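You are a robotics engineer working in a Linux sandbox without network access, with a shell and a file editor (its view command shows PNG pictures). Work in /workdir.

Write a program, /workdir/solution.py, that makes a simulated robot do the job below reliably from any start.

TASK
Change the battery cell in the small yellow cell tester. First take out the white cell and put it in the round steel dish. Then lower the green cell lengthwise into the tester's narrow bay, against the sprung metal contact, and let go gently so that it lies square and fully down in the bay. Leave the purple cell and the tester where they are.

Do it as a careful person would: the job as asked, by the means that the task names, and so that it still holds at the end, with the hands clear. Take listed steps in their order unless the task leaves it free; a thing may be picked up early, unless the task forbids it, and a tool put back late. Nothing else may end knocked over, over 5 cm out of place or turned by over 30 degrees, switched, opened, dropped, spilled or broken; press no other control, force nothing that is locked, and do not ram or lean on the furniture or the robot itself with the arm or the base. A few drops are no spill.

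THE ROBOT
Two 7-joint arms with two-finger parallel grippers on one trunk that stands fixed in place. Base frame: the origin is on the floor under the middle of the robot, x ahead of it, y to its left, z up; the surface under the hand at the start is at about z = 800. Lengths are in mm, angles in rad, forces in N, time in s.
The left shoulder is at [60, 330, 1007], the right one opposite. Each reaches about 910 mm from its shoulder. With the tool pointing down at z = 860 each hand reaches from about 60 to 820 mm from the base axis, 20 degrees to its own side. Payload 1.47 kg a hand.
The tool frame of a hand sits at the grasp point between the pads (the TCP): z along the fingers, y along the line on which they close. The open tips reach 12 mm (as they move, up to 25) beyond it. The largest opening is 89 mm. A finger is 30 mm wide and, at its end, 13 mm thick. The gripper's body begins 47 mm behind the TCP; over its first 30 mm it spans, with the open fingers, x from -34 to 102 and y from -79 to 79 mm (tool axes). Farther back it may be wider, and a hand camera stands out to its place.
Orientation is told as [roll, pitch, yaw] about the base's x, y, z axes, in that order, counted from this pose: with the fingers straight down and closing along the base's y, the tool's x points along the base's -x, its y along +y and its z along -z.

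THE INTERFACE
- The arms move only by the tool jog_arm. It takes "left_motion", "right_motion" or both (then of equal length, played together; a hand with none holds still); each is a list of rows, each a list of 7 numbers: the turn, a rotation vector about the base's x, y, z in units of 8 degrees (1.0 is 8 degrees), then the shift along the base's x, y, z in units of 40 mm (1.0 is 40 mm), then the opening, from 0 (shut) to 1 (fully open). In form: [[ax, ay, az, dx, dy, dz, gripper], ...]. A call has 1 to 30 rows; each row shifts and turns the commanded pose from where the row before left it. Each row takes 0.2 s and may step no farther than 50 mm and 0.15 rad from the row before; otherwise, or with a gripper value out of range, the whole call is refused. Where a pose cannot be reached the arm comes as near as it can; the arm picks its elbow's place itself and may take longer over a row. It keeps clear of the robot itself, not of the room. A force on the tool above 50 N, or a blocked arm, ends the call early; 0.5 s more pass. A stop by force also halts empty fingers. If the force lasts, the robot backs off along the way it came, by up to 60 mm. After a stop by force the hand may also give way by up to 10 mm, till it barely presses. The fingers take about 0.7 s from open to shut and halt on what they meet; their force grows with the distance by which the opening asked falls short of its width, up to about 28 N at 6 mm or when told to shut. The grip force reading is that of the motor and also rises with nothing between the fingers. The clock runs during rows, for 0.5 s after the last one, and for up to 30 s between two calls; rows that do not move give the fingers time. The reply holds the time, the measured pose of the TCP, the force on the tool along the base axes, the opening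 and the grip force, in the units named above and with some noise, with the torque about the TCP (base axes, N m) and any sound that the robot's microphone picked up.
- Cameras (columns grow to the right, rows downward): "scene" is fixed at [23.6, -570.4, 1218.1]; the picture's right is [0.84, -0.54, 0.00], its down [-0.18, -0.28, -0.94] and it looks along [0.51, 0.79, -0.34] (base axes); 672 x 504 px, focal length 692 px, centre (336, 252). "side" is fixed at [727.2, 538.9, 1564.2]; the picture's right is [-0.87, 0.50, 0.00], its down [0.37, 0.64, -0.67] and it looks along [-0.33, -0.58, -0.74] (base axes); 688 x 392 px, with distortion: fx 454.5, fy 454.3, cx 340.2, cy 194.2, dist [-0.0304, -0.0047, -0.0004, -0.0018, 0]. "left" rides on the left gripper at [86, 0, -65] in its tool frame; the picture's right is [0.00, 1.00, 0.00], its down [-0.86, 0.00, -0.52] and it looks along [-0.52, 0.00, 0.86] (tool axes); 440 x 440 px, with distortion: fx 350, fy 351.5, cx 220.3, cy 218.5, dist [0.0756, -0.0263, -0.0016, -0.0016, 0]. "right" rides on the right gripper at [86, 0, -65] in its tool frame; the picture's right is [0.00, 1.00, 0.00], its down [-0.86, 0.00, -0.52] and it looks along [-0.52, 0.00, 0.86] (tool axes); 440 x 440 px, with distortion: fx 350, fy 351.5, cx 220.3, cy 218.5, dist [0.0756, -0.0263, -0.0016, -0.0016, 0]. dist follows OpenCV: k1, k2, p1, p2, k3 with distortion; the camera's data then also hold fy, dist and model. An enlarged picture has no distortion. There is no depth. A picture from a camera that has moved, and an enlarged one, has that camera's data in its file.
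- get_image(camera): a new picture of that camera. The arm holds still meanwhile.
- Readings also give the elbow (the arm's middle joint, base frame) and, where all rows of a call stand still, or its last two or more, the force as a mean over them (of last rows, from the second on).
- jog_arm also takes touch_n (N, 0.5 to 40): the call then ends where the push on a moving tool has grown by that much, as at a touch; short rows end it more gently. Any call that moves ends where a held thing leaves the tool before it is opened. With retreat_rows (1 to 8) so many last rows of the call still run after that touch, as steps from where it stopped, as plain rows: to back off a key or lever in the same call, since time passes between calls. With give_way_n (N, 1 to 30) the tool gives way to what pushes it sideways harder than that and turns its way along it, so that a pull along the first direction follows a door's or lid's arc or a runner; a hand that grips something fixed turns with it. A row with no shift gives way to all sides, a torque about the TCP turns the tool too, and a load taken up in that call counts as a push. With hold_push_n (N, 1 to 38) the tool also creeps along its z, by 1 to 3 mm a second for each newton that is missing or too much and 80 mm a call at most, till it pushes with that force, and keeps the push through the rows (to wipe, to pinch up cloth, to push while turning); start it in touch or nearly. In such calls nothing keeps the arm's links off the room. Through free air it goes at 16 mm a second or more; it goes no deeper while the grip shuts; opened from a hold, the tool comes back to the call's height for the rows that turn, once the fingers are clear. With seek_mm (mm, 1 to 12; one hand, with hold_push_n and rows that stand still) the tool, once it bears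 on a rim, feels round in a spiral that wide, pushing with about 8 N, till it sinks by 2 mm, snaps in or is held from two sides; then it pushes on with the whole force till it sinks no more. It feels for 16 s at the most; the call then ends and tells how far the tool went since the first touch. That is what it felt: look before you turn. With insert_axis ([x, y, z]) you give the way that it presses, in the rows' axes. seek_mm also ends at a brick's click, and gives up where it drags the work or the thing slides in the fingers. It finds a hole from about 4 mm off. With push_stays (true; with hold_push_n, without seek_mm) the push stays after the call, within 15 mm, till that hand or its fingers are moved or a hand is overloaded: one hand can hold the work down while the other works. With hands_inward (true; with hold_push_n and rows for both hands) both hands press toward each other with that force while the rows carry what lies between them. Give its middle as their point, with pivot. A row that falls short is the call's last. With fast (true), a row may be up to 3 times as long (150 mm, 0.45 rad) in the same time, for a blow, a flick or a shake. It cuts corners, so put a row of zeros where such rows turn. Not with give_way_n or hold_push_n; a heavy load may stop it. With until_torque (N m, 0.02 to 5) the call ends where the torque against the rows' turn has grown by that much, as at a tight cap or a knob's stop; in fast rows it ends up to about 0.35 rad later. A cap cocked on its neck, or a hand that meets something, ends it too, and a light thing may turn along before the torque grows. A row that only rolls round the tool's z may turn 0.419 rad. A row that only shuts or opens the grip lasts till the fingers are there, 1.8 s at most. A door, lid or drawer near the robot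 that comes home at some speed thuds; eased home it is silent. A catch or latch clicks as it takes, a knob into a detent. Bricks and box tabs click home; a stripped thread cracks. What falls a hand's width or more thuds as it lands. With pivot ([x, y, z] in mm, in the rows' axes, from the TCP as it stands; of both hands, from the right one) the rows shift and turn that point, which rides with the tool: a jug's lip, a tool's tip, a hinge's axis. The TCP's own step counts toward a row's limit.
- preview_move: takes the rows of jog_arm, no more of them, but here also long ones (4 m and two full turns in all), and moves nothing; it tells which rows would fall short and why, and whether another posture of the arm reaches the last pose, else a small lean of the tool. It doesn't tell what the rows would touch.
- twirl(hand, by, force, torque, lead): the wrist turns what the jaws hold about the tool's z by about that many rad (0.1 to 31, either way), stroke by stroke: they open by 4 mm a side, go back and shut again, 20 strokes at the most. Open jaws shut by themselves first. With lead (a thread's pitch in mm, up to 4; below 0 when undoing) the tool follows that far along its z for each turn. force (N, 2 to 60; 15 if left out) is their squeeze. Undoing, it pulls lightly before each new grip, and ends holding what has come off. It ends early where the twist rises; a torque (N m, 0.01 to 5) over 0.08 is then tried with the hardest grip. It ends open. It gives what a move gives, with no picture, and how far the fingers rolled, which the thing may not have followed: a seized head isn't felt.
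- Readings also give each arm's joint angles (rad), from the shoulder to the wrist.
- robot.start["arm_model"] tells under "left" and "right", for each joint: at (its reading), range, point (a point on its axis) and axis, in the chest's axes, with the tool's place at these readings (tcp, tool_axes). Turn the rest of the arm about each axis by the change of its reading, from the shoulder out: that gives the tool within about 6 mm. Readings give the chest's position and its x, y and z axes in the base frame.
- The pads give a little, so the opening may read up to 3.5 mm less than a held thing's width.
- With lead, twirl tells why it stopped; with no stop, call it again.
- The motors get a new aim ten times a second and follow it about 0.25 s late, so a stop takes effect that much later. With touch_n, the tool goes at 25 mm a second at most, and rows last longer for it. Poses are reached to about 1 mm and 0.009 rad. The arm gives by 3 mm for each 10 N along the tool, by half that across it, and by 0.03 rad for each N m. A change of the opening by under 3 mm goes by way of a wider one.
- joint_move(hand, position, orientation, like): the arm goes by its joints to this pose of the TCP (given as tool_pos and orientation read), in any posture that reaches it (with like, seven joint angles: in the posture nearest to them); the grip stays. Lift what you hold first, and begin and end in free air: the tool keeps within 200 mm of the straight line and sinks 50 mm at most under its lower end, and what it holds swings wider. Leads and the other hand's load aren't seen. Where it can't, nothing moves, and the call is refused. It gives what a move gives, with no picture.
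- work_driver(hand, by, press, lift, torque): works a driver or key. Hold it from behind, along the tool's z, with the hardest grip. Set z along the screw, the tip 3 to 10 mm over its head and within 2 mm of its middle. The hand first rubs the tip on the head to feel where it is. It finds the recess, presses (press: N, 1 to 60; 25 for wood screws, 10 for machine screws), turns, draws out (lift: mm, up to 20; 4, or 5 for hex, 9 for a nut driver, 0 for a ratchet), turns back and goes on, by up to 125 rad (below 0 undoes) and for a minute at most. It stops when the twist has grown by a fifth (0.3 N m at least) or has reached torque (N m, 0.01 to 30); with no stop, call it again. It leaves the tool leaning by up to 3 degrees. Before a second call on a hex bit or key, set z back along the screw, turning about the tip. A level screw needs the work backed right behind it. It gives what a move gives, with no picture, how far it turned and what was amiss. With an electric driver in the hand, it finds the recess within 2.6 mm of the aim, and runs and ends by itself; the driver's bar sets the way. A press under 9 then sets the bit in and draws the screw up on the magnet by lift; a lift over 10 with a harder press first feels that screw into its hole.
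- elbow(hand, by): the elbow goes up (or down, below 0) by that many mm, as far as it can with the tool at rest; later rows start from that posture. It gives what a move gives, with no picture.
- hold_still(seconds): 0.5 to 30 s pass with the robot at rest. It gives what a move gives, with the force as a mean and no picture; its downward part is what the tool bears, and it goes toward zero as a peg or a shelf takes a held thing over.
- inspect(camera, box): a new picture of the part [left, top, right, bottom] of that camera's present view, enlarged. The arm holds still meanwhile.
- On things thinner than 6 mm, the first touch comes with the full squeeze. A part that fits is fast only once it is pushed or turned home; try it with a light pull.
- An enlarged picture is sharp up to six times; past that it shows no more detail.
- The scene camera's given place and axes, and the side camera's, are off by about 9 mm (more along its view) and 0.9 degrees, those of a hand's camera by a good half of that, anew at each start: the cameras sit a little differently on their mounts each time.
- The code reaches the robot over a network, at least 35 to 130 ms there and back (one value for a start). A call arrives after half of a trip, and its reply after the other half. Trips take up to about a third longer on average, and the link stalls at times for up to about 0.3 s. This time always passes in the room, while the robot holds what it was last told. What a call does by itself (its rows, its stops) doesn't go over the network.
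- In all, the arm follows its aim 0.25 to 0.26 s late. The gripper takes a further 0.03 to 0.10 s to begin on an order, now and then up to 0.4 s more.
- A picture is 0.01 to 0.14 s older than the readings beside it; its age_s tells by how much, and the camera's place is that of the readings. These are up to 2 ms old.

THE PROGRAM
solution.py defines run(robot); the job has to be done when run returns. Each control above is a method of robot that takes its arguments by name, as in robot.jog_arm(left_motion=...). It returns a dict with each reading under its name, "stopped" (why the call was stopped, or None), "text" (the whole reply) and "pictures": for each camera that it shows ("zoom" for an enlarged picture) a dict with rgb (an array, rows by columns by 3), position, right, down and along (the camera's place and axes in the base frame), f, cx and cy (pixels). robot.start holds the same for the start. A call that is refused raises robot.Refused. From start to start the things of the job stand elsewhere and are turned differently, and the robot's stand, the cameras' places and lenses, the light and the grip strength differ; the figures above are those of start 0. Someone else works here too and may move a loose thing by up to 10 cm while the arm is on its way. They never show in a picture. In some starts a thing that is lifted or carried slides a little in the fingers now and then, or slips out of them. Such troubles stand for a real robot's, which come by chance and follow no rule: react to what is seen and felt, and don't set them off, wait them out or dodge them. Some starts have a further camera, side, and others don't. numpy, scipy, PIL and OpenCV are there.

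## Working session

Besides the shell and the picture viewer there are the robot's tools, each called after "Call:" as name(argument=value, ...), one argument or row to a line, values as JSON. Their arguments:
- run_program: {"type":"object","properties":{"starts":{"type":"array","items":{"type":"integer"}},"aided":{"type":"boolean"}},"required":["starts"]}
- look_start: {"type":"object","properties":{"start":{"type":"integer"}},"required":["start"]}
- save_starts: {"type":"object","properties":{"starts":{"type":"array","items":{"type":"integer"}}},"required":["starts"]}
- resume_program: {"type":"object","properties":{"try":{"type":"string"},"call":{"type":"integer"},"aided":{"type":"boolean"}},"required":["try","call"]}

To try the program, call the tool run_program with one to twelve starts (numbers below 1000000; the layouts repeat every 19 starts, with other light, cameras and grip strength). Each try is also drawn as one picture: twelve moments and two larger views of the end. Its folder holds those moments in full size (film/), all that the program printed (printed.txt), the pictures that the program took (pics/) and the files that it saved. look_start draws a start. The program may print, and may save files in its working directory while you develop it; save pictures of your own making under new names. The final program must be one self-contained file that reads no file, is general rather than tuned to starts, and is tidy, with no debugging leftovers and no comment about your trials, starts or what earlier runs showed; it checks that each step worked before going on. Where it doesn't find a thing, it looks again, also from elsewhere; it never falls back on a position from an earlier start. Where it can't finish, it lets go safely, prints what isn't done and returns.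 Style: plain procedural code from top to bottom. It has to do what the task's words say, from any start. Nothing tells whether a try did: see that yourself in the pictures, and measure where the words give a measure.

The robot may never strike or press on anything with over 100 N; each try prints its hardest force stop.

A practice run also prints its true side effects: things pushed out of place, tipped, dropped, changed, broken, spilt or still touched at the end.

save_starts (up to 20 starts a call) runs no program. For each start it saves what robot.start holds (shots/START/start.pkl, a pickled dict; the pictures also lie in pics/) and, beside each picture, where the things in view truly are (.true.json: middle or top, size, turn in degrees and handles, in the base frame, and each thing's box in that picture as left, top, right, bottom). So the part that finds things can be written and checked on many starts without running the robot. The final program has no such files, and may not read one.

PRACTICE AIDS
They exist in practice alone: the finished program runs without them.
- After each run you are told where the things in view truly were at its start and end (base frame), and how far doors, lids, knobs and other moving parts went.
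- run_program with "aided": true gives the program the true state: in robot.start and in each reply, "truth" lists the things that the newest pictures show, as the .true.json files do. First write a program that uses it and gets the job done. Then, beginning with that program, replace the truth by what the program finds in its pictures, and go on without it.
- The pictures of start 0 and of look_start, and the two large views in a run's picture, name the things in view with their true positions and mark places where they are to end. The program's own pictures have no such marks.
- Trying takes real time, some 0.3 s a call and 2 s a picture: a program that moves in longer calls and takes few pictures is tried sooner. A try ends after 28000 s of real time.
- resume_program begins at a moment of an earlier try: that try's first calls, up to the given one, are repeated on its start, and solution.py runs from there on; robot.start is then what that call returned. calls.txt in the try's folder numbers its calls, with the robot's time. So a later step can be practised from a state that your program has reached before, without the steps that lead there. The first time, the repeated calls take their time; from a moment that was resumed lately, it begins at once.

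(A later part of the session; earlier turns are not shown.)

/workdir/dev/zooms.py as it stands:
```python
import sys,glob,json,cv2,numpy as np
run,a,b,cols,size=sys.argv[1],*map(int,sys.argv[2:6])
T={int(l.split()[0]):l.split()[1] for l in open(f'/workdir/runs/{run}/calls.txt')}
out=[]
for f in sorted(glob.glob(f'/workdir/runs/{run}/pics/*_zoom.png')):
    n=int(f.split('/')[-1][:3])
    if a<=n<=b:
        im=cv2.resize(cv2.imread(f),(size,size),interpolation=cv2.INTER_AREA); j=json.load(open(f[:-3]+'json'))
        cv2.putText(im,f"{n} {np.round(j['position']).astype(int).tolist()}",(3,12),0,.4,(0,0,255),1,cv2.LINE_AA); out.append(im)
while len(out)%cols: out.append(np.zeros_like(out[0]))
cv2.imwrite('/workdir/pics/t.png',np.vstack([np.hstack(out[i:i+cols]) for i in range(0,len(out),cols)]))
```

View /workdir/pics/t.png

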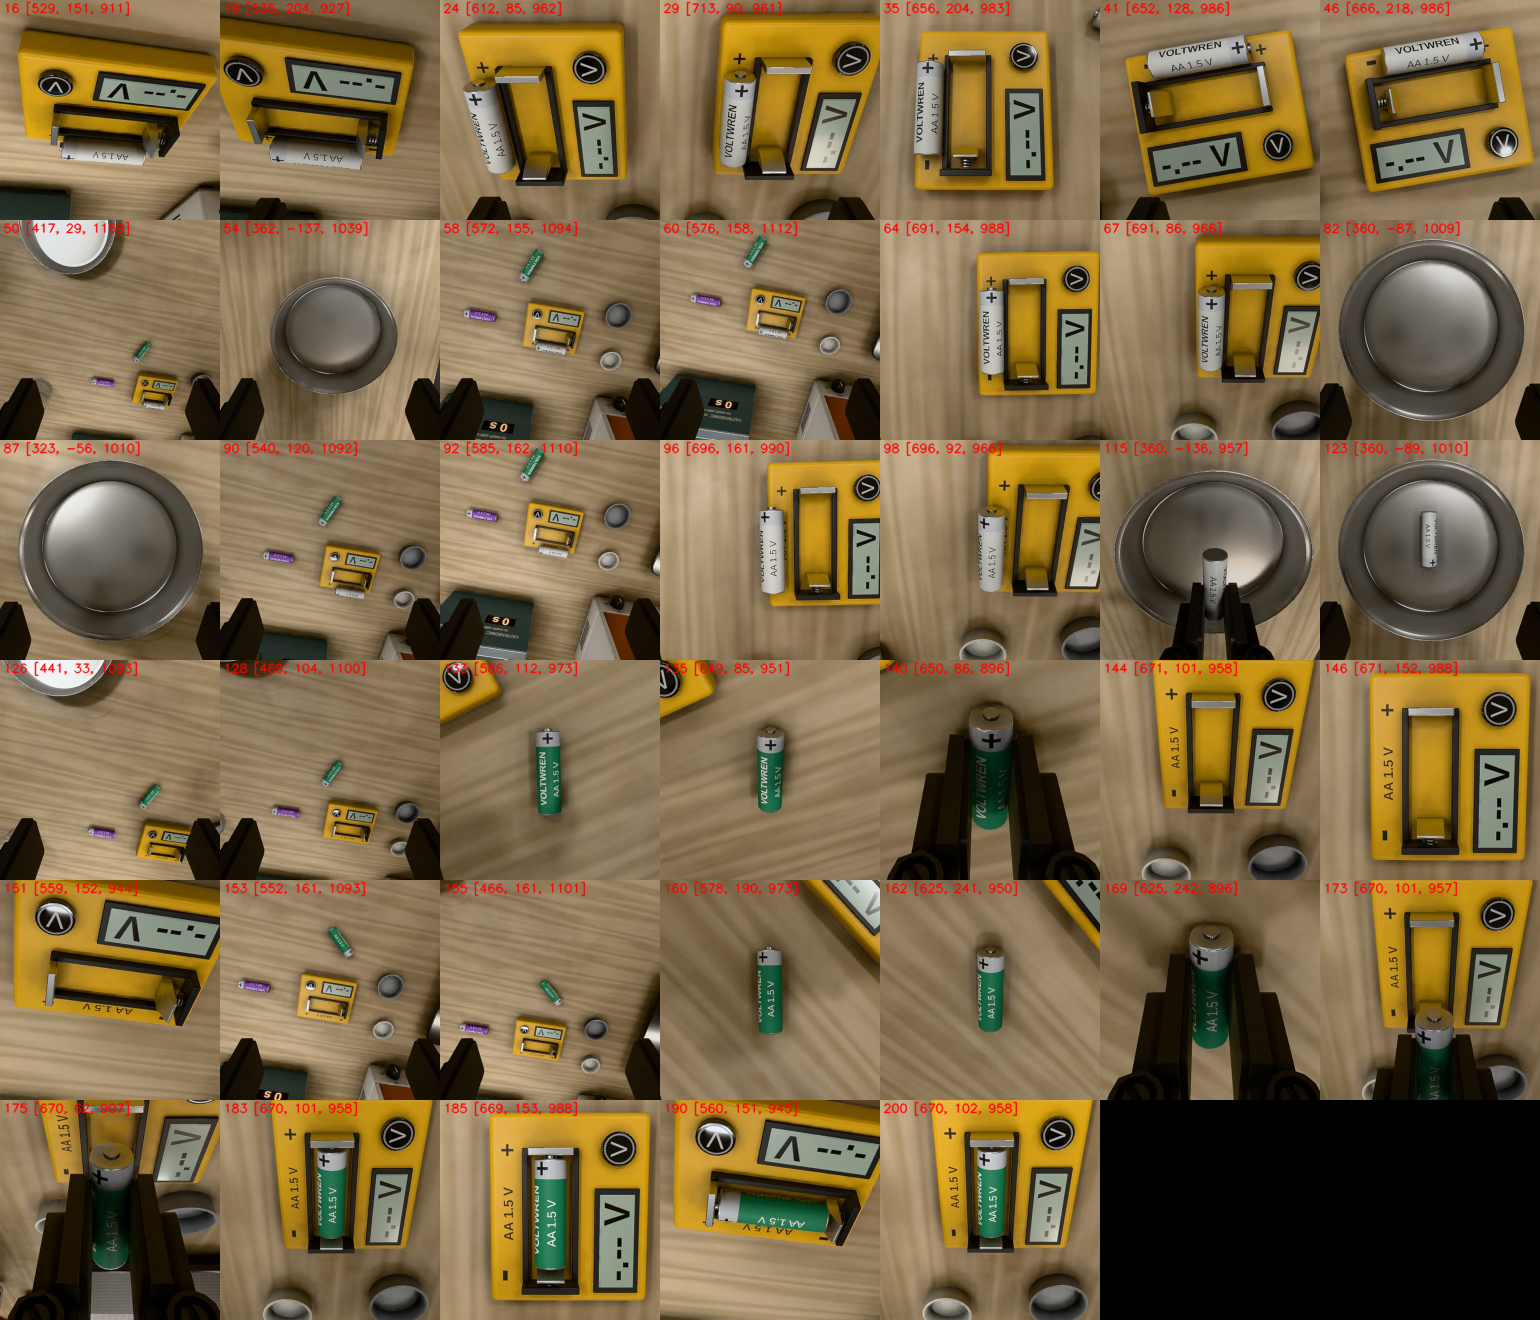

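Call:
run_program(
  starts=[143,144,145,146,147,148,149,150,151],
)

```text
start 143: the program ran to its end; ended at 300 s after 138 calls; force stops 0; side effects: none; picture: runs/041_start143/film.png
truly, at the start (base frame, mm): white battery cell middle [739.0, 171.0, 823.0], turned -90.0 degrees; dish top [560.0, -14.0, 814.0], turned -173.0 degrees; green battery cell middle [605.0, 137.0, 807.0], turned 170.0 degrees; tester bay top [719.0, 171.0, 816.0], turned -90.0 degrees; steel parts dish middle [560.0, -14.0, 821.0], turned -173.0 degrees; kitchen scale tare button middle [564.0, 385.0, 819.0], slid to -0.0 (shut 0.0, open 2.0); grey resin ball cup middle [670.0, 270.0, 806.0], turned -90.0 degrees; purple battery cell middle [709.0, 50.0, 807.0], turned -90.0 degrees; lab beaker middle [760.0, -95.0, 847.0], turned -90.0 degrees
truly, at the end (base frame, mm): white battery cell middle [562.0, -14.0, 821.0], turned -90.0 degrees; dish top [560.0, -14.0, 814.0], turned -173.0 degrees; green battery cell middle [719.0, 170.0, 823.0], turned -90.0 degrees; tester bay top [720.0, 172.0, 816.0], turned -90.0 degrees; steel parts dish middle [560.0, -14.0, 821.0], turned -173.0 degrees; cell tester key middle [689.0, 142.0, 818.0], slid to -0.0 (shut 0.0, open 2.0); purple battery cell middle [709.0, 50.0, 807.0], turned -90.0 degrees; cell tester middle [711.0, 170.0, 814.0], turned -90.0 degrees; sprung contact middle [720.0, 198.0, 824.0], slid to 2.4 (shut 0.0, open 5.0); lab beaker middle [760.0, -95.0, 847.0], turned -90.0 degrees; grey resin ball cup middle [670.0, 270.0, 806.0], turned -90.0 degrees; ultrasonic bath start key middle [868.0, 40.0, 867.0], slid to -0.0 (shut 0.0, open 2.0); kitchen scale tare button middle [564.0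, 385.0, 819.0], slid to -0.0 (shut 0.0, open 2.0); white resin ball cup middle [750.0, 280.0, 806.0], turned -90.0 degrees
truly, parts that move: kitchen scale tare button slides from 0 (shut) to 2 (open) mm: -0 at the start, -0 to -0 on the way, -0 at the end; cell tester key slides from 0 (shut) to 2 (open) mm: -0 at the start, -0 to -0 on the way, -0 at the end; sprung contact slides from 0 (shut) to 5 (open) mm: -0 at the start, -0 to 2.5 on the way, 2.4 at the end; ultrasonic bath start key slides from 0 (shut) to 2 (open) mm: -0 at the start, -0 to -0 on the way, -0 at the end; curing time dial turns from 0 (shut) to 180 (open) degrees: 0 at the start, 0 to 0 on the way, 0 at the end; curing box start key slides from 0 (shut) to 2 (open) mm: -0 at the start, -0 to -0 on the way, -0 at the end; curing box lid turns from 0 (shut) to 100 (open) degrees: -0 at the start, -0 to -0 on the way, -0 at the end; ultrasonic bath lid turns from 0 (shut) to 105 (open) degrees: 105 at the start, 105 to 105 on the way, 105 at the end
Done: the white cell is in the dish and the green cell is seated in the bay.

start 144: the program ran to its end; ended at 213 s after 107 calls; force stops 0; side effects: none; picture: runs/041_start144/film.png
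truly, at the start (base frame, mm): white battery cell middle [689.0, 121.0, 823.0], turned -90.0 degrees; dish top [314.0, -83.0, 814.0], turned 145.0 degrees; green battery cell middle [477.0, 71.0, 807.0], turned -166.0 degrees; tester bay top [669.0, 121.0, 816.0], turned -90.0 degrees; steel parts dish middle [314.0, -83.0, 821.0], turned 145.0 degrees; kitchen scale tare button middle [514.0, 335.0, 819.0], slid to -0.0 (shut 0.0, open 2.0); purple battery cell middle [659.0, 0.0, 807.0], turned -90.0 degrees; cell tester key middle [638.0, 92.0, 818.0], slid to -0.0 (shut 0.0, open 2.0); grey resin ball cup middle [620.0, 220.0, 806.0], turned -90.0 degrees; lab beaker middle [710.0, -145.0, 847.0], turned -90.0 degrees
truly, at the end (base frame, mm): white battery cell middle [313.0, -82.0, 821.0], turned -90.0 degrees; dish top [314.0, -83.0, 814.0], turned 145.0 degrees; green battery cell middle [669.0, 121.0, 823.0], turned -90.0 degrees; tester bay top [670.0, 122.0, 816.0], turned -90.0 degrees; cell tester key middle [638.0, 93.0, 818.0], slid to -0.0 (shut 0.0, open 2.0); purple battery cell middle [659.0, 0.0, 807.0], turned -90.0 degrees; cell tester middle [661.0, 121.0, 814.0], turned -90.0 degrees; sprung contact middle [670.0, 148.0, 824.0], slid to 2.4 (shut 0.0, open 5.0); steel parts dish middle [314.0, -83.0, 821.0], turned 145.0 degrees; grey resin ball cup middle [620.0, 220.0, 806.0], turned -90.0 degrees; lab beaker middle [710.0, -145.0, 847.0], turned -90.0 degrees; kitchen scale tare button middle [514.0, 335.0, 819.0], slid to -0.0 (shut 0.0, open 2.0); white resin ball cup middle [700.0, 230.0, 806.0], turned -90.0 degrees; ultrasonic bath start key middle [818.0, -10.0, 867.0], slid to -0.0 (shut 0.0, open 2.0); curing time dial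 middle [772.0, 265.0, 826.0], turned to 0.0 degrees (shut 0.0, open 180.0)
truly, parts that move: kitchen scale tare button slides from 0 (shut) to 2 (open) mm: -0 at the start, -0 to -0 on the way, -0 at the end; cell tester key slides from 0 (shut) to 2 (open) mm: -0 at the start, -0 to -0 on the way, -0 at the end; sprung contact slides from 0 (shut) to 5 (open) mm: -0 at the start, -0 to 2.5 on the way, 2.4 at the end; ultrasonic bath start key slides from 0 (shut) to 2 (open) mm: -0 at the start, -0 to -0 on the way, -0 at the end; curing time dial turns from 0 (shut) to 180 (open) degrees: 0 at the start, 0 to 0 on the way, 0 at the end; curing box start key slides from 0 (shut) to 2 (open) mm: -0 at the start, -0 to -0 on the way, -0 at the end; curing box lid turns from 0 (shut) to 100 (open) degrees: -0 at the start, -0 to -0 on the way, -0 at the end
Done: the white cell is in the dish and the green cell is seated in the bay.

start 145: the program ran to its end; ended at 228 s after 109 calls; force stops 0; side effects: none; picture: runs/041_start145/film.png
truly, at the start (base frame, mm): white battery cell middle [689.0, 171.0, 823.0], turned -90.0 degrees; dish top [353.0, -103.0, 814.0], turned 70.0 degrees; green battery cell middle [552.0, 81.0, 807.0], turned -8.0 degrees; tester bay top [669.0, 171.0, 816.0], turned -90.0 degrees; steel parts dish middle [353.0, -103.0, 821.0], turned 70.0 degrees; kitchen scale tare button middle [514.0, 385.0, 819.0], slid to -0.0 (shut 0.0, open 2.0); lab beaker middle [710.0, -95.0, 847.0], turned -90.0 degrees; grey resin ball cup middle [620.0, 270.0, 806.0], turned -90.0 degrees; purple battery cell middle [659.0, 50.0, 807.0], turned -90.0 degrees; cell tester key middle [638.0, 142.0, 818.0], slid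 to -0.0 (shut 0.0, open 2.0); sprung contact middle [669.0, 195.0, 824.0], slid to -0.0 (shut 0.0, open 5.0); cell tester middle [660.0, 170.0, 814.0], turned -90.0 degrees; kitchen scale middle [600.0, 440.0, 809.0], turned -90.0 degrees
truly, at the end (base frame, mm): white battery cell middle [353.0, -104.0, 821.0], turned -90.0 degrees; dish top [353.0, -103.0, 814.0], turned 70.0 degrees; green battery cell middle [669.0, 171.0, 823.0], turned -90.0 degrees; tester bay top [669.0, 172.0, 816.0], turned -90.0 degrees; cell tester key middle [638.0, 143.0, 818.0], slid to -0.0 (shut 0.0, open 2.0); purple battery cell middle [659.0, 50.0, 807.0], turned -90.0 degrees; steel parts dish middle [353.0, -103.0, 821.0], turned 70.0 degrees; cell tester middle [660.0, 171.0, 814.0], turned -90.0 degrees; sprung contact middle [669.0, 199.0, 824.0], slid to 2.4 (shut 0.0, open 5.0); lab beaker middle [710.0, -95.0, 847.0], turned -90.0 degrees; grey resin ball cup middle [620.0, 270.0, 806.0], turned -90.0 degrees; ultrasonic bath start key middle [818.0, 40.0, 867.0], slid to -0.0 (shut 0.0, open 2.0); white resin ball cup middle [700.0, 280.0, 806.0], turned -90.0 degrees; kitchen scale tare button middle [514.0, 385.0, 819.0], slid to -0.0 (shut 0.0, open 2.0)
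truly, parts that move: kitchen scale tare button slides from 0 (shut) to 2 (open) mm: -0 at the start, -0 to -0 on the way, -0 at the end; cell tester key slides from 0 (shut) to 2 (open) mm: -0 at the start, -0 to -0 on the way, -0 at the end; sprung contact slides from 0 (shut) to 5 (open) mm: -0 at the start, -0 to 2.5 on the way, 2.4 at the end; ultrasonic bath start key slides from 0 (shut) to 2 (open) mm: -0 at the start, -0 to -0 on the way, -0 at the end; curing time dial turns from 0 (shut) to 180 (open) degrees: 0 at the start, 0 to 0 on the way, 0 at the end; curing box start key slides from 0 (shut) to 2 (open) mm: -0 at the start, -0 to -0 on the way, -0 at the end; curing box lid turns from 0 (shut) to 100 (open) degrees: -0 at the start, -0 to -0 on the way, -0 at the end; ultrasonic bath lid turns from 0 (shut) to 105 (open) degrees: 105 at the start, 105 to 105 on the way, 105 at the end
Done: the white cell is in the dish and the green cell is seated in the bay.

start 146: the program ran to its end; ended at 341 s after 155 calls; force stops 0; side effects: none; picture: runs/041_start146/film.png
truly, at the start (base frame, mm): white battery cell middle [739.0, 221.0, 823.0], turned -90.0 degrees; dish top [558.0, -56.0, 814.0], turned 114.0 degrees; green battery cell middle [543.0, 142.0, 807.0], turned 87.0 degrees; tester bay top [719.0, 221.0, 816.0], turned -90.0 degrees; steel parts dish middle [558.0, -56.0, 821.0], turned 114.0 degrees; kitchen scale tare button middle [564.0, 435.0, 819.0], slid to -0.0 (shut 0.0, open 2.0); purple battery cell middle [709.0, 100.0, 807.0], turned -90.0 degrees; lab beaker middle [760.0, -45.0, 847.0], turned -90.0 degrees; cell tester key middle [688.0, 192.0, 818.0], slid to -0.0 (shut 0.0, open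 2.0)
truly, at the end (base frame, mm): white battery cell middle [559.0, -53.0, 821.0], turned 0.0 degrees; dish top [558.0, -56.0, 814.0], turned 114.0 degrees; green battery cell middle [719.0, 221.0, 823.0], turned -90.0 degrees; tester bay top [720.0, 223.0, 816.0], turned -90.0 degrees; steel parts dish middle [558.0, -56.0, 821.0], turned 114.0 degrees; purple battery cell middle [709.0, 100.0, 807.0], turned -90.0 degrees; cell tester key middle [689.0, 193.0, 818.0], slid to -0.0 (shut 0.0, open 2.0); lab beaker middle [760.0, -45.0, 847.0], turned -90.0 degrees; cell tester middle [711.0, 221.0, 814.0], turned -90.0 degrees; sprung contact middle [719.0, 249.0, 824.0], slid to 2.4 (shut 0.0, open 5.0); grey resin ball cup middle [670.0, 320.0, 806.0], turned -90.0 degrees; ultrasonic bath start key middle [868.0, 90.0, 867.0], slid to -0.0 (shut 0.0, open 2.0)
truly, parts that move: kitchen scale tare button slides from 0 (shut) to 2 (open) mm: -0 at the start, -0 to -0 on the way, -0 at the end; cell tester key slides from 0 (shut) to 2 (open) mm: -0 at the start, -0 to -0 on the way, -0 at the end; sprung contact slides from 0 (shut) to 5 (open) mm: -0 at the start, -0 to 2.5 on the way, 2.4 at the end; ultrasonic bath start key slides from 0 (shut) to 2 (open) mm: -0 at the start, -0 to -0 on the way, -0 at the end; curing time dial turns from 0 (shut) to 180 (open) degrees: 0 at the start, 0 to 0 on the way, 0 at the end; curing box start key slides from 0 (shut) to 2 (open) mm: -0 at the start, -0 to -0 on the way, -0 at the end; curing box lid turns from 0 (shut) to 100 (open) degrees: -0 at the start, -0 to -0 on the way, -0 at the end; ultrasonic bath lid turns from 0 (shut) to 105 (open) degrees: 105 at the start, 105 to 105 on the way, 105 at the end
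Done: the white cell is in the dish and the green cell is seated in the bay.

start 147: the program ran to its end; ended at 219 s after 105 calls; force stops 0; side effects: none; picture: runs/041_start147/film.png
truly, at the start (base frame, mm): white battery cell middle [689.0, 172.0, 823.0], turned -90.0 degrees; dish top [496.0, -34.0, 814.0], turned -89.0 degrees; green battery cell middle [470.0, 82.0, 807.0], turned 163.0 degrees; tester bay top [669.0, 172.0, 816.0], turned -90.0 degrees; kitchen scale tare button middle [514.0, 385.0, 819.0], slid to -0.0 (shut 0.0, open 2.0); steel parts dish middle [496.0, -34.0, 821.0], turned -89.0 degrees; grey resin ball cup middle [620.0, 270.0, 806.0], turned -90.0 degrees; kitchen scale middle [600.0, 440.0, 809.0], turned -90.0 degrees; sprung contact middle [669.0, 195.0, 824.0], slid to -0.0 (shut 0.0, open 5.0); cell tester key middle [638.0, 142.0, 818.0], slid to -0.0 (shut 0.0, open 2.0); cell tester middle [660.0, 170.0, 814.0], turned -90.0 degrees; white resin ball cup middle [700.0, 280.0, 806.0], turned -90.0 degrees; lab beaker middle [710.0, -95.0, 847.0], turned -90.0 degrees; purple battery cell middle [659.0, 50.0, 807.0], turned -90.0 degrees
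truly, at the end (base frame, mm): white battery cell middle [495.0, -35.0, 821.0], turned -90.0 degrees; dish top [496.0, -34.0, 814.0], turned -89.0 degrees; green battery cell middle [669.0, 170.0, 823.0], turned -90.0 degrees; tester bay top [669.0, 172.0, 816.0], turned -90.0 degrees; steel parts dish middle [496.0, -34.0, 821.0], turned -89.0 degrees; cell tester key middle [638.0, 142.0, 818.0], slid to -0.0 (shut 0.0, open 2.0); purple battery cell middle [659.0, 50.0, 807.0], turned -90.0 degrees; cell tester middle [660.0, 170.0, 814.0], turned -90.0 degrees; sprung contact middle [669.0, 198.0, 824.0], slid to 2.4 (shut 0.0, open 5.0); lab beaker middle [710.0, -95.0, 847.0], turned -90.0 degrees; grey resin ball cup middle [620.0, 270.0, 806.0], turned -90.0 degrees; white resin ball cup middle [700.0, 280.0, 806.0], turned -90.0 degrees; kitchen scale tare button middle [514.0, 385.0, 819.0], slid to -0.0 (shut 0.0, open 2.0)
truly, parts that move: kitchen scale tare button slides from 0 (shut) to 2 (open) mm: -0 at the start, -0 to -0 on the way, -0 at the end; sprung contact slides from 0 (shut) to 5 (open) mm: -0 at the start, -0 to 2.5 on the way, 2.4 at the end; cell tester key slides from 0 (shut) to 2 (open) mm: -0 at the start, -0 to -0 on the way, -0 at the end; ultrasonic bath start key slides from 0 (shut) to 2 (open) mm: -0 at the start, -0 to -0 on the way, -0 at the end; curing time dial turns from 0 (shut) to 180 (open) degrees: 0 at the start, 0 to 0 on the way, 0 at the end; curing box start key slides from 0 (shut) to 2 (open) mm: -0 at the start, -0 to -0 on the way, -0 at the end; curing box lid turns from 0 (shut) to 100 (open) degrees: -0 at the start, -0 to -0 on the way, -0 at the end; ultrasonic bath lid turns from 0 (shut) to 105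 (open) degrees: 105 at the start, 105 to 105 on the way, 105 at the end
Done: the white cell is in the dish and the green cell is seated in the bay.

start 148: the program ran to its end; ended at 204 s after 105 calls; force stops 0; side effects: none; picture: runs/041_start148/film.png
truly, at the start (base frame, mm): white battery cell middle [689.0, 121.0, 823.0], turned -90.0 degrees; dish top [470.0, -84.0, 814.0], turned 173.0 degrees; green battery cell middle [547.0, 51.0, 807.0], turned 29.0 degrees; tester bay top [669.0, 121.0, 816.0], turned -90.0 degrees; steel parts dish middle [470.0, -84.0, 821.0], turned 173.0 degrees; kitchen scale tare button middle [514.0, 335.0, 819.0], slid to -0.0 (shut 0.0, open 2.0); grey resin ball cup middle [620.0, 220.0, 806.0], turned -90.0 degrees; cell tester key middle [638.0, 92.0, 818.0], slid to -0.0 (shut 0.0, open 2.0); sprung contact middle [669.0, 145.0, 824.0], slid to -0.0 (shut 0.0, open 5.0); lab beaker middle [710.0, -145.0, 847.0], turned -90.0 degrees; cell tester middle [660.0, 120.0, 814.0], turned -90.0 degrees; kitchen scale middle [600.0, 390.0, 809.0], turned -90.0 degrees; purple battery cell middle [659.0, 0.0, 807.0], turned -90.0 degrees; white resin ball cup middle [700.0, 230.0, 806.0], turned -90.0 degrees; curing time dial middle [772.0, 265.0, 826.0], turned to 0.0 degrees (shut 0.0, open 180.0); curing box start key middle [778.0, 320.0, 825.0], slid to -0.0 (shut 0.0, open 2.0)
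truly, at the end (base frame, mm): white battery cell middle [481.0, -75.0, 821.0], turned -90.0 degrees; dish top [470.0, -84.0, 814.0], turned 173.0 degrees; green battery cell middle [669.0, 121.0, 823.0], turned -90.0 degrees; tester bay top [669.0, 123.0, 816.0], turned -90.0 degrees; steel parts dish middle [470.0, -84.0, 821.0], turned 173.0 degrees; cell tester key middle [638.0, 93.0, 818.0], slid to -0.0 (shut 0.0, open 2.0); purple battery cell middle [659.0, 0.0, 807.0], turned -90.0 degrees; cell tester middle [660.0, 121.0, 814.0], turned -90.0 degrees; sprung contact middle [669.0, 149.0, 824.0], slid to 2.4 (shut 0.0, open 5.0); grey resin ball cup middle [620.0, 220.0, 806.0], turned -90.0 degrees; lab beaker middle [710.0, -145.0, 847.0], turned -90.0 degrees; kitchen scale tare button middle [514.0, 335.0, 819.0], slid to -0.0 (shut 0.0, open 2.0); white resin ball cup middle [700.0, 230.0, 806.0], turned -90.0 degrees; ultrasonic bath start key middle [818.0, -10.0, 867.0], slid to -0.0 (shut 0.0, open 2.0); curing time dial middle [772.0, 265.0, 826.0], turned to 0.0 degrees (shut 0.0, open 180.0)
truly, parts that move: kitchen scale tare button slides from 0 (shut) to 2 (open) mm: -0 at the start, -0 to -0 on the way, -0 at the end; cell tester key slides from 0 (shut) to 2 (open) mm: -0 at the start, -0 to -0 on the way, -0 at the end; sprung contact slides from 0 (shut) to 5 (open) mm: -0 at the start, -0 to 2.5 on the way, 2.4 at the end; curing time dial turns from 0 (shut) to 180 (open) degrees: 0 at the start, 0 to 0 on the way, 0 at the end; curing box start key slides from 0 (shut) to 2 (open) mm: -0 at the start, -0 to -0 on the way, -0 at the end; ultrasonic bath start key slides from 0 (shut) to 2 (open) mm: -0 at the start, -0 to -0 on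 the way, -0 at the end; curing box lid turns from 0 (shut) to 100 (open) degrees: -0 at the start, -0 to -0 on the way, -0 at the end; ultrasonic bath lid turns from 0 (shut) to 105 (open) degrees: 105 at the start, 105 to 105 on the way, 105 at the end
Done: the white cell is in the dish and the green cell is seated in the bay.

start 149: the program ran to its end; ended at 288 s after 126 calls; force stops 0; side effects: none; picture: runs/041_start149/film.png
truly, at the start (base frame, mm): white battery cell middle [739.0, 121.0, 823.0], turned -90.0 degrees; dish top [523.0, -141.0, 814.0], turned 6.0 degrees; green battery cell middle [561.0, 105.0, 807.0], turned -47.0 degrees; tester bay top [719.0, 121.0, 816.0], turned -90.0 degrees; steel parts dish middle [523.0, -141.0, 821.0], turned 6.0 degrees; purple battery cell middle [709.0, 0.0, 807.0], turned -90.0 degrees; lab beaker middle [760.0, -145.0, 847.0], turned -90.0 degrees; cell tester key middle [688.0, 92.0, 818.0], slid to -0.0 (shut 0.0, open 2.0); kitchen scale tare button middle [564.0, 335.0, 819.0], slid to -0.0 (shut 0.0, open 2.0); cell tester middle [710.0, 120.0, 814.0], turned -90.0 degrees; sprung contact middle [719.0, 145.0, 824.0], slid to -0.0 (shut 0.0, open 5.0); grey resin ball cup middle [670.0, 220.0, 806.0], turned -90.0 degrees
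truly, at the end (base frame, mm): white battery cell middle [515.0, -164.0, 821.0], turned 91.0 degrees; dish top [517.0, -141.0, 814.0], turned 9.0 degrees; green battery cell middle [720.0, 120.0, 823.0], turned -90.0 degrees; tester bay top [720.0, 122.0, 816.0], turned -90.0 degrees; steel parts dish middle [517.0, -141.0, 821.0], turned 9.0 degrees; cell tester key middle [689.0, 92.0, 818.0], slid to -0.0 (shut 0.0, open 2.0); purple battery cell middle [709.0, 0.0, 807.0], turned -90.0 degrees; cell tester middle [711.0, 120.0, 814.0], turned -90.0 degrees; sprung contact middle [720.0, 148.0, 824.0], slid to 2.4 (shut 0.0, open 5.0); grey resin ball cup middle [670.0, 220.0, 806.0], turned -90.0 degrees; kitchen scale tare button middle [564.0, 335.0, 819.0], slid to -0.0 (shut 0.0, open 2.0); lab beaker middle [760.0, -145.0, 847.0], turned -90.0 degrees; white resin ball cup middle [750.0, 230.0, 806.0], turned -90.0 degrees; ultrasonic bath start key middle [868.0, -10.0, 867.0], slid to -0.0 (shut 0.0, open 2.0)
truly, parts that move: cell tester key slides from 0 (shut) to 2 (open) mm: -0 at the start, -0 to -0 on the way, -0 at the end; kitchen scale tare button slides from 0 (shut) to 2 (open) mm: -0 at the start, -0 to -0 on the way, -0 at the end; sprung contact slides from 0 (shut) to 5 (open) mm: -0 at the start, -0 to 2.5 on the way, 2.4 at the end; ultrasonic bath start key slides from 0 (shut) to 2 (open) mm: -0 at the start, -0 to -0 on the way, -0 at the end; curing time dial turns from 0 (shut) to 180 (open) degrees: 0 at the start, 0 to 0 on the way, 0 at the end; curing box start key slides from 0 (shut) to 2 (open) mm: -0 at the start, -0 to -0 on the way, -0 at the end; curing box lid turns from 0 (shut) to 100 (open) degrees: -0 at the start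, -0 to -0 on the way, -0 at the end; ultrasonic bath lid turns from 0 (shut) to 105 (open) degrees: 105 at the start, 105 to 105 on the way, 105 at the end
Done: the white cell is in the dish and the green cell is seated in the bay.

start 150: the program ran to its end; ended at 215 s after 103 calls; force stops 0; side effects: none; picture: runs/041_start150/film.png
truly, at the start (base frame, mm): white battery cell middle [689.0, 171.0, 823.0], turned -90.0 degrees; dish top [493.0, -61.0, 814.0], turned -17.0 degrees; green battery cell middle [473.0, 68.0, 807.0], turned 32.0 degrees; tester bay top [669.0, 171.0, 816.0], turned -90.0 degrees; kitchen scale tare button middle [514.0, 385.0, 819.0], slid to -0.0 (shut 0.0, open 2.0); steel parts dish middle [493.0, -61.0, 821.0], turned -17.0 degrees; grey resin ball cup middle [620.0, 270.0, 806.0], turned -90.0 degrees; cell tester key middle [638.0, 142.0, 818.0], slid to -0.0 (shut 0.0, open 2.0); sprung contact middle [669.0, 195.0, 824.0], slid to -0.0 (shut 0.0, open 5.0); kitchen scale middle [600.0, 440.0, 809.0], turned -90.0 degrees; cell tester middle [660.0, 170.0, 814.0], turned -90.0 degrees; white resin ball cup middle [700.0, 280.0, 806.0], turned -90.0 degrees; lab beaker middle [710.0, -95.0, 847.0], turned -90.0 degrees; purple battery cell middle [659.0, 50.0, 807.0], turned -90.0 degrees
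truly, at the end (base frame, mm): white battery cell middle [494.0, -61.0, 821.0], turned -90.0 degrees; dish top [493.0, -61.0, 814.0], turned -17.0 degrees; green battery cell middle [670.0, 169.0, 823.0], turned -90.0 degrees; tester bay top [670.0, 171.0, 816.0], turned -90.0 degrees; steel parts dish middle [493.0, -61.0, 821.0], turned -17.0 degrees; cell tester key middle [639.0, 141.0, 818.0], slid to -0.0 (shut 0.0, open 2.0); purple battery cell middle [659.0, 50.0, 807.0], turned -90.0 degrees; cell tester middle [661.0, 169.0, 814.0], turned -90.0 degrees; sprung contact middle [670.0, 197.0, 824.0], slid to 2.3 (shut 0.0, open 5.0); lab beaker middle [710.0, -95.0, 847.0], turned -90.0 degrees; grey resin ball cup middle [620.0, 270.0, 806.0], turned -90.0 degrees; ultrasonic bath start key middle [818.0, 40.0, 867.0], slid to -0.0 (shut 0.0, open 2.0); white resin ball cup middle [700.0, 280.0, 806.0], turned -90.0 degrees; kitchen scale tare button middle [514.0, 385.0, 819.0], slid to -0.0 (shut 0.0, open 2.0)
truly, parts that move: kitchen scale tare button slides from 0 (shut) to 2 (open) mm: -0 at the start, -0 to -0 on the way, -0 at the end; cell tester key slides from 0 (shut) to 2 (open) mm: -0 at the start, -0 to -0 on the way, -0 at the end; sprung contact slides from 0 (shut) to 5 (open) mm: -0 at the start, -0 to 2.5 on the way, 2.3 at the end; ultrasonic bath start key slides from 0 (shut) to 2 (open) mm: -0 at the start, -0 to -0 on the way, -0 at the end; curing time dial turns from 0 (shut) to 180 (open) degrees: 0 at the start, 0 to 0 on the way, 0 at the end; curing box start key slides from 0 (shut) to 2 (open) mm: -0 at the start, -0 to -0 on the way, -0 at the end; curing box lid turns from 0 (shut) to 100 (open) degrees: -0 at the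 start, -0 to -0 on the way, -0 at the end
Done: the white cell is in the dish and the green cell is seated in the bay.

start 151: the program ran to its end; ended at 447 s after 222 calls; force stops 0; side effects: none; picture: runs/041_start151/film.png
truly, at the start (base frame, mm): white battery cell middle [739.0, 221.0, 823.0], turned -90.0 degrees; dish top [377.0, 60.0, 814.0], turned -14.0 degrees; green battery cell middle [642.0, 116.0, 807.0], turned -24.0 degrees; tester bay top [719.0, 221.0, 816.0], turned -90.0 degrees; steel parts dish middle [377.0, 60.0, 821.0], turned -14.0 degrees; kitchen scale tare button middle [564.0, 435.0, 819.0], slid to -0.0 (shut 0.0, open 2.0); grey resin ball cup middle [670.0, 320.0, 806.0], turned -90.0 degrees; cell tester key middle [688.0, 192.0, 818.0], slid to -0.0 (shut 0.0, open 2.0); sprung contact middle [719.0, 245.0, 824.0], slid to -0.0 (shut 0.0, open 5.0)
truly, at the end (base frame, mm): white battery cell middle [376.0, 59.0, 821.0], turned -90.0 degrees; dish top [377.0, 60.0, 814.0], turned -14.0 degrees; green battery cell middle [719.0, 221.0, 823.0], turned -90.0 degrees; tester bay top [719.0, 223.0, 816.0], turned -90.0 degrees; steel parts dish middle [377.0, 60.0, 821.0], turned -14.0 degrees; purple battery cell middle [709.0, 100.0, 807.0], turned -90.0 degrees; cell tester key middle [688.0, 193.0, 818.0], slid to -0.0 (shut 0.0, open 2.0); lab beaker middle [760.0, -45.0, 847.0], turned -90.0 degrees; cell tester middle [710.0, 221.0, 814.0], turned -90.0 degrees; sprung contact middle [719.0, 249.0, 824.0], slid to 2.4 (shut 0.0, open 5.0); grey resin ball cup middle [670.0, 320.0, 806.0], turned -90.0 degrees; ultrasonic bath start key middle [868.0, 90.0, 867.0], slid to -0.0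 (shut 0.0, open 2.0)
truly, parts that move: kitchen scale tare button slides from 0 (shut) to 2 (open) mm: -0 at the start, -0 to -0 on the way, -0 at the end; cell tester key slides from 0 (shut) to 2 (open) mm: -0 at the start, -0 to -0 on the way, -0 at the end; sprung contact slides from 0 (shut) to 5 (open) mm: -0 at the start, -0 to 2.5 on the way, 2.4 at the end; ultrasonic bath start key slides from 0 (shut) to 2 (open) mm: -0 at the start, -0 to -0 on the way, -0 at the end; curing time dial turns from 0 (shut) to 180 (open) degrees: 0 at the start, 0 to 0 on the way, 0 at the end; curing box start key slides from 0 (shut) to 2 (open) mm: -0 at the start, -0 to -0 on the way, -0 at the end; curing box lid turns from 0 (shut) to 100 (open) degrees: -0 at the start, -0 to -0 on the way, -0 at the end; ultrasonic bath lid turns from 0 (shut) to 105 (open) degrees: 105 at the start, 105 to 105 on the way, 105 at the end
Done: the white cell is in the dish and the green cell is seated in the bay.
```

```bash
cd /workdir && python dev/zooms.py 041_start149 44 300 7 220; cut -c1-170 runs/041_start149/calls.txt | sed -n 34,100p | tr '\n' ';'
```

```text
34 76.5 s jog_arm;35 76.7 s inspect;36 79.1 s jog_arm;37 85.7 s jog_arm;38 85.9 s inspect;39 90.2 s jog_arm;40 92.9 s jog_arm;41 93.0 s inspect;42 94.8 s jog_arm;43 98.9 s jog_arm;44 99.0 s inspect;45 101.0 s jog_arm;46 101.2 s inspect;47 105.3 s jog_arm;48 110.6 s jog_arm;49 110.8 s inspect;50 113.3 s jog_arm;51 113.5 s inspect;52 115.2 s jog_arm;53 118.3 s jog_arm;54 120.2 s jog_arm;55 121.0 s jog_arm;56 122.7 s jog_arm;57 125.6 s jog_arm;58 128.2 s jog_arm;59 131.1 s jog_arm;60 135.4 s jog_arm;61 135.5 s inspect;62 137.7 s jog_arm;63 141.7 s jog_arm;64 146.0 s jog_arm;65 146.2 s inspect;66 148.3 s jog_arm;67 151.2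 s jog_arm;68 151.3 s inspect;69 153.7 s jog_arm;70 153.8 s inspect;71 159.7 s jog_arm;72 165.7 s jog_arm;73 165.8 s inspect;74 168.3 s jog_arm;75 168.5 s inspect;76 171.0 s jog_arm;77 178.5 s jog_arm;78 180.3 s jog_arm;79 186.0 s jog_arm;80 189.0 s jog_arm;81 191.0 s jog_arm;82 192.8 s jog_arm;83 199.6 s jog_arm;84 204.8 s jog_arm;85 206.3 s jog_arm;86 206.4 s inspect;87 208.0 s jog_arm;88 210.9 s jog_arm;89 212.1 s jog_arm;90 215.3 s jog_arm;91 215.5 s inspect;92 217.6 s jog_arm;93 221.7 s jog_arm;94 221.8 s inspect;95 225.2 s jog_arm;96 225.3 s inspect;97 230.7 s jog_arm;98 236.6 s jog_arm;99 236.8 s inspect;100 239.3 s jog_arm;
```

View /workdir/pics/t.png

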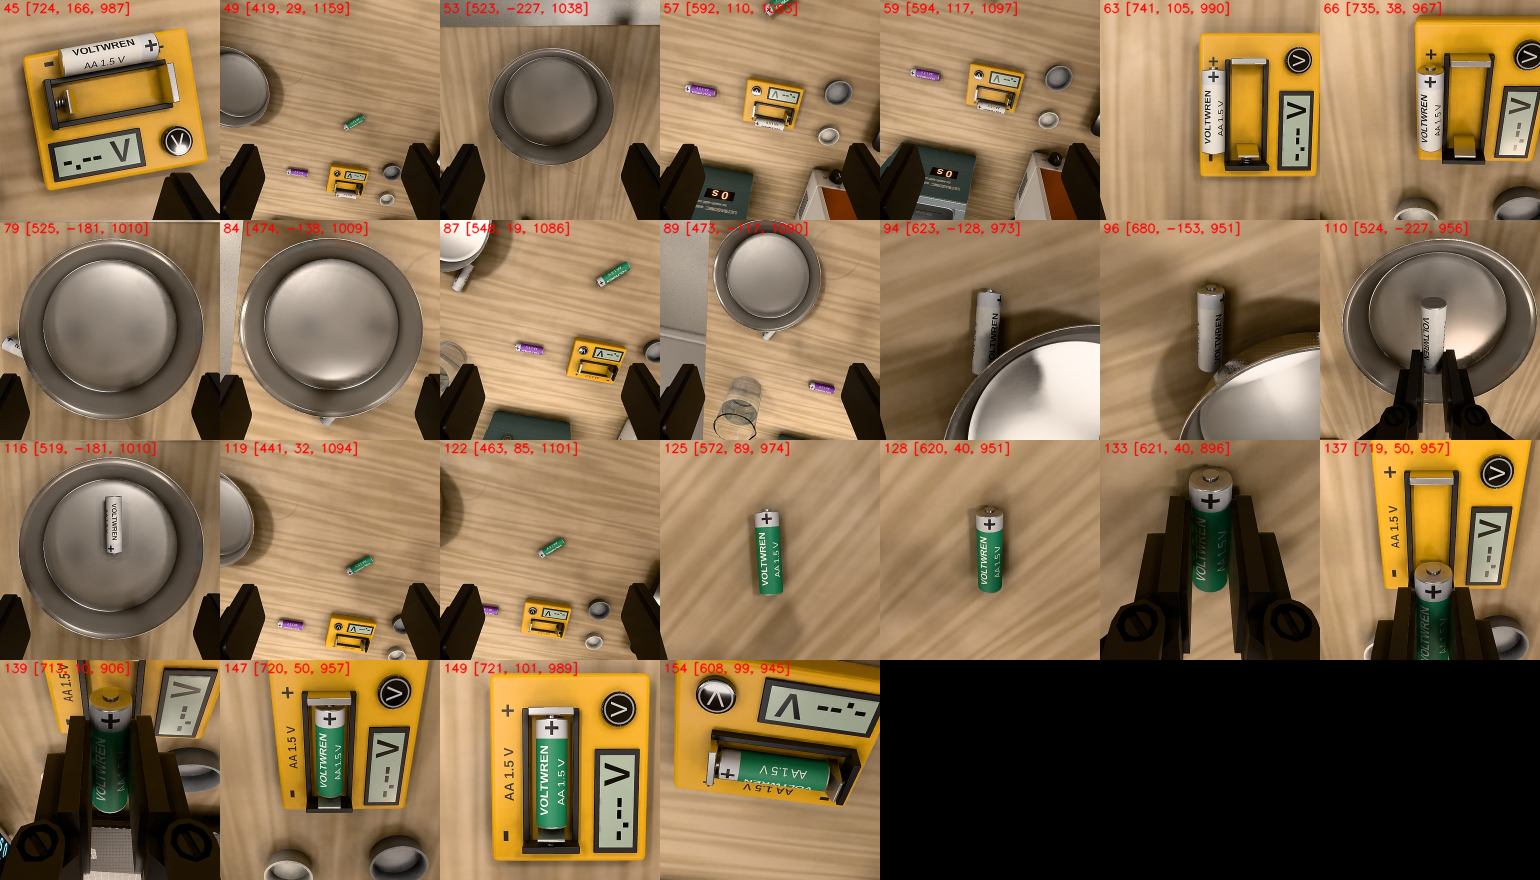

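```bash
cd /workdir && python dev/zooms.py 041_start151 55 400 9 172
```

```text
(no output)
```

View /workdir/pics/t.png

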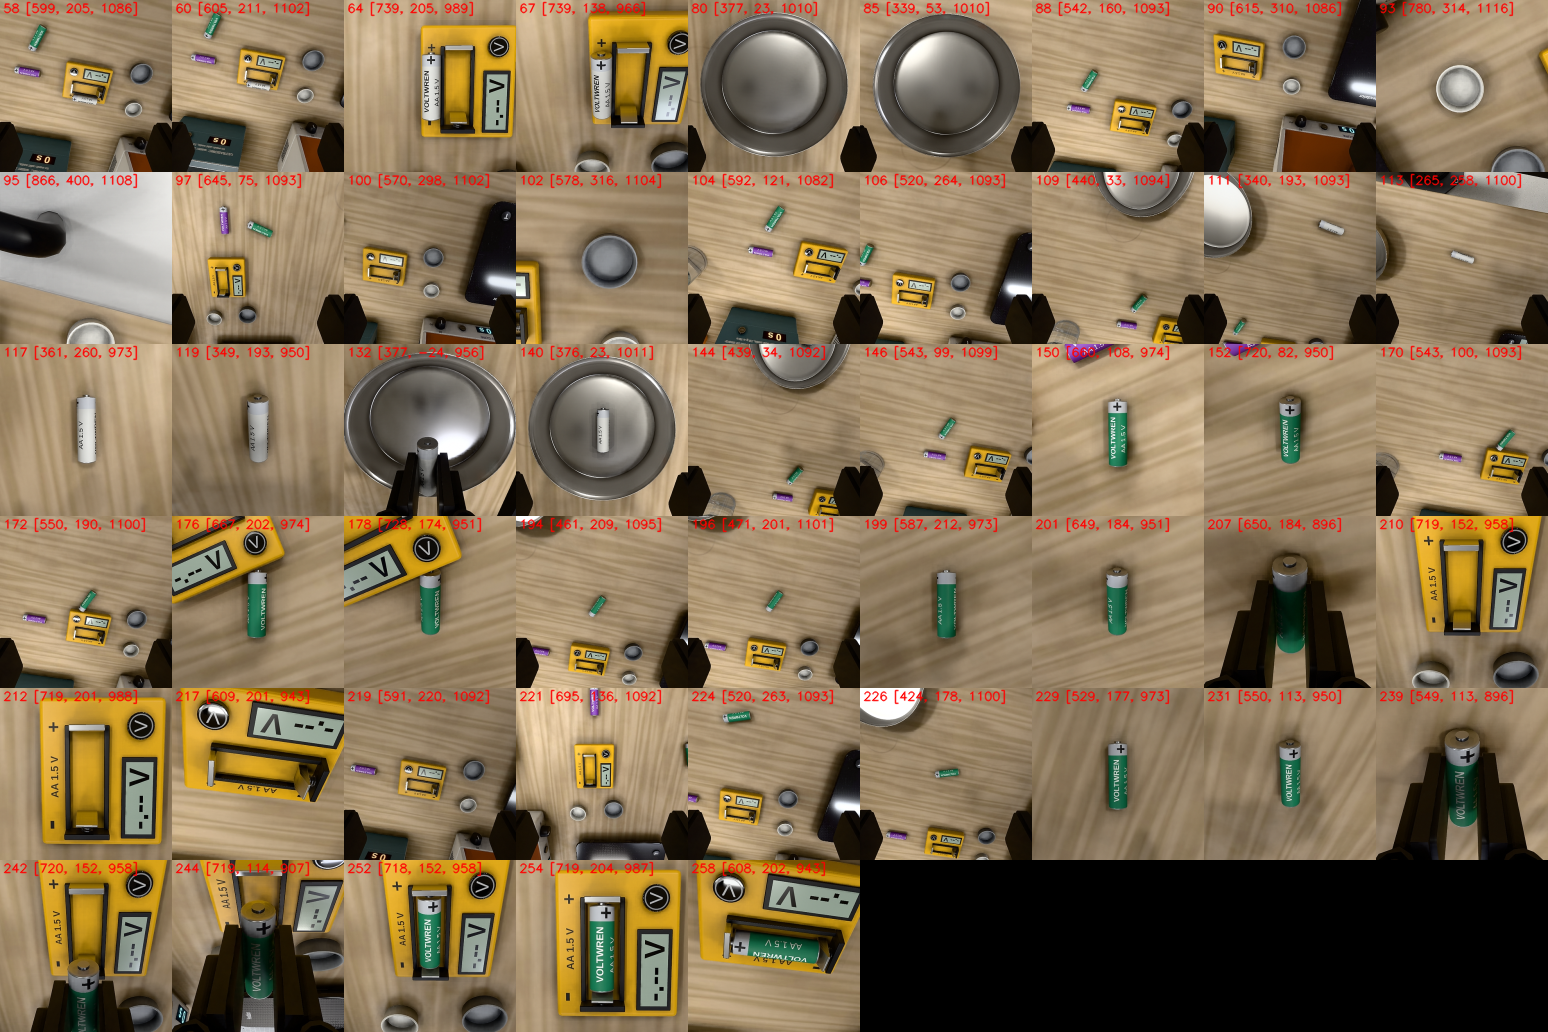

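```bash
cd /workdir && python dev/zooms.py 041_start146 55 400 9 172; cp pics/t.png pics/t1.png; python dev/zooms.py 041_start143 55 400 9 172; python - <<'E'
import cv2,numpy as np
a=cv2.imread('/workdir/pics/t1.png');b=cv2.imread('/workdir/pics/t.png')
cv2.imwrite('/workdir/pics/t.png',np.vstack([a,np.full((12,a.shape[1],3),255,np.uint8),b]))
E
```

```text
(no output)
```

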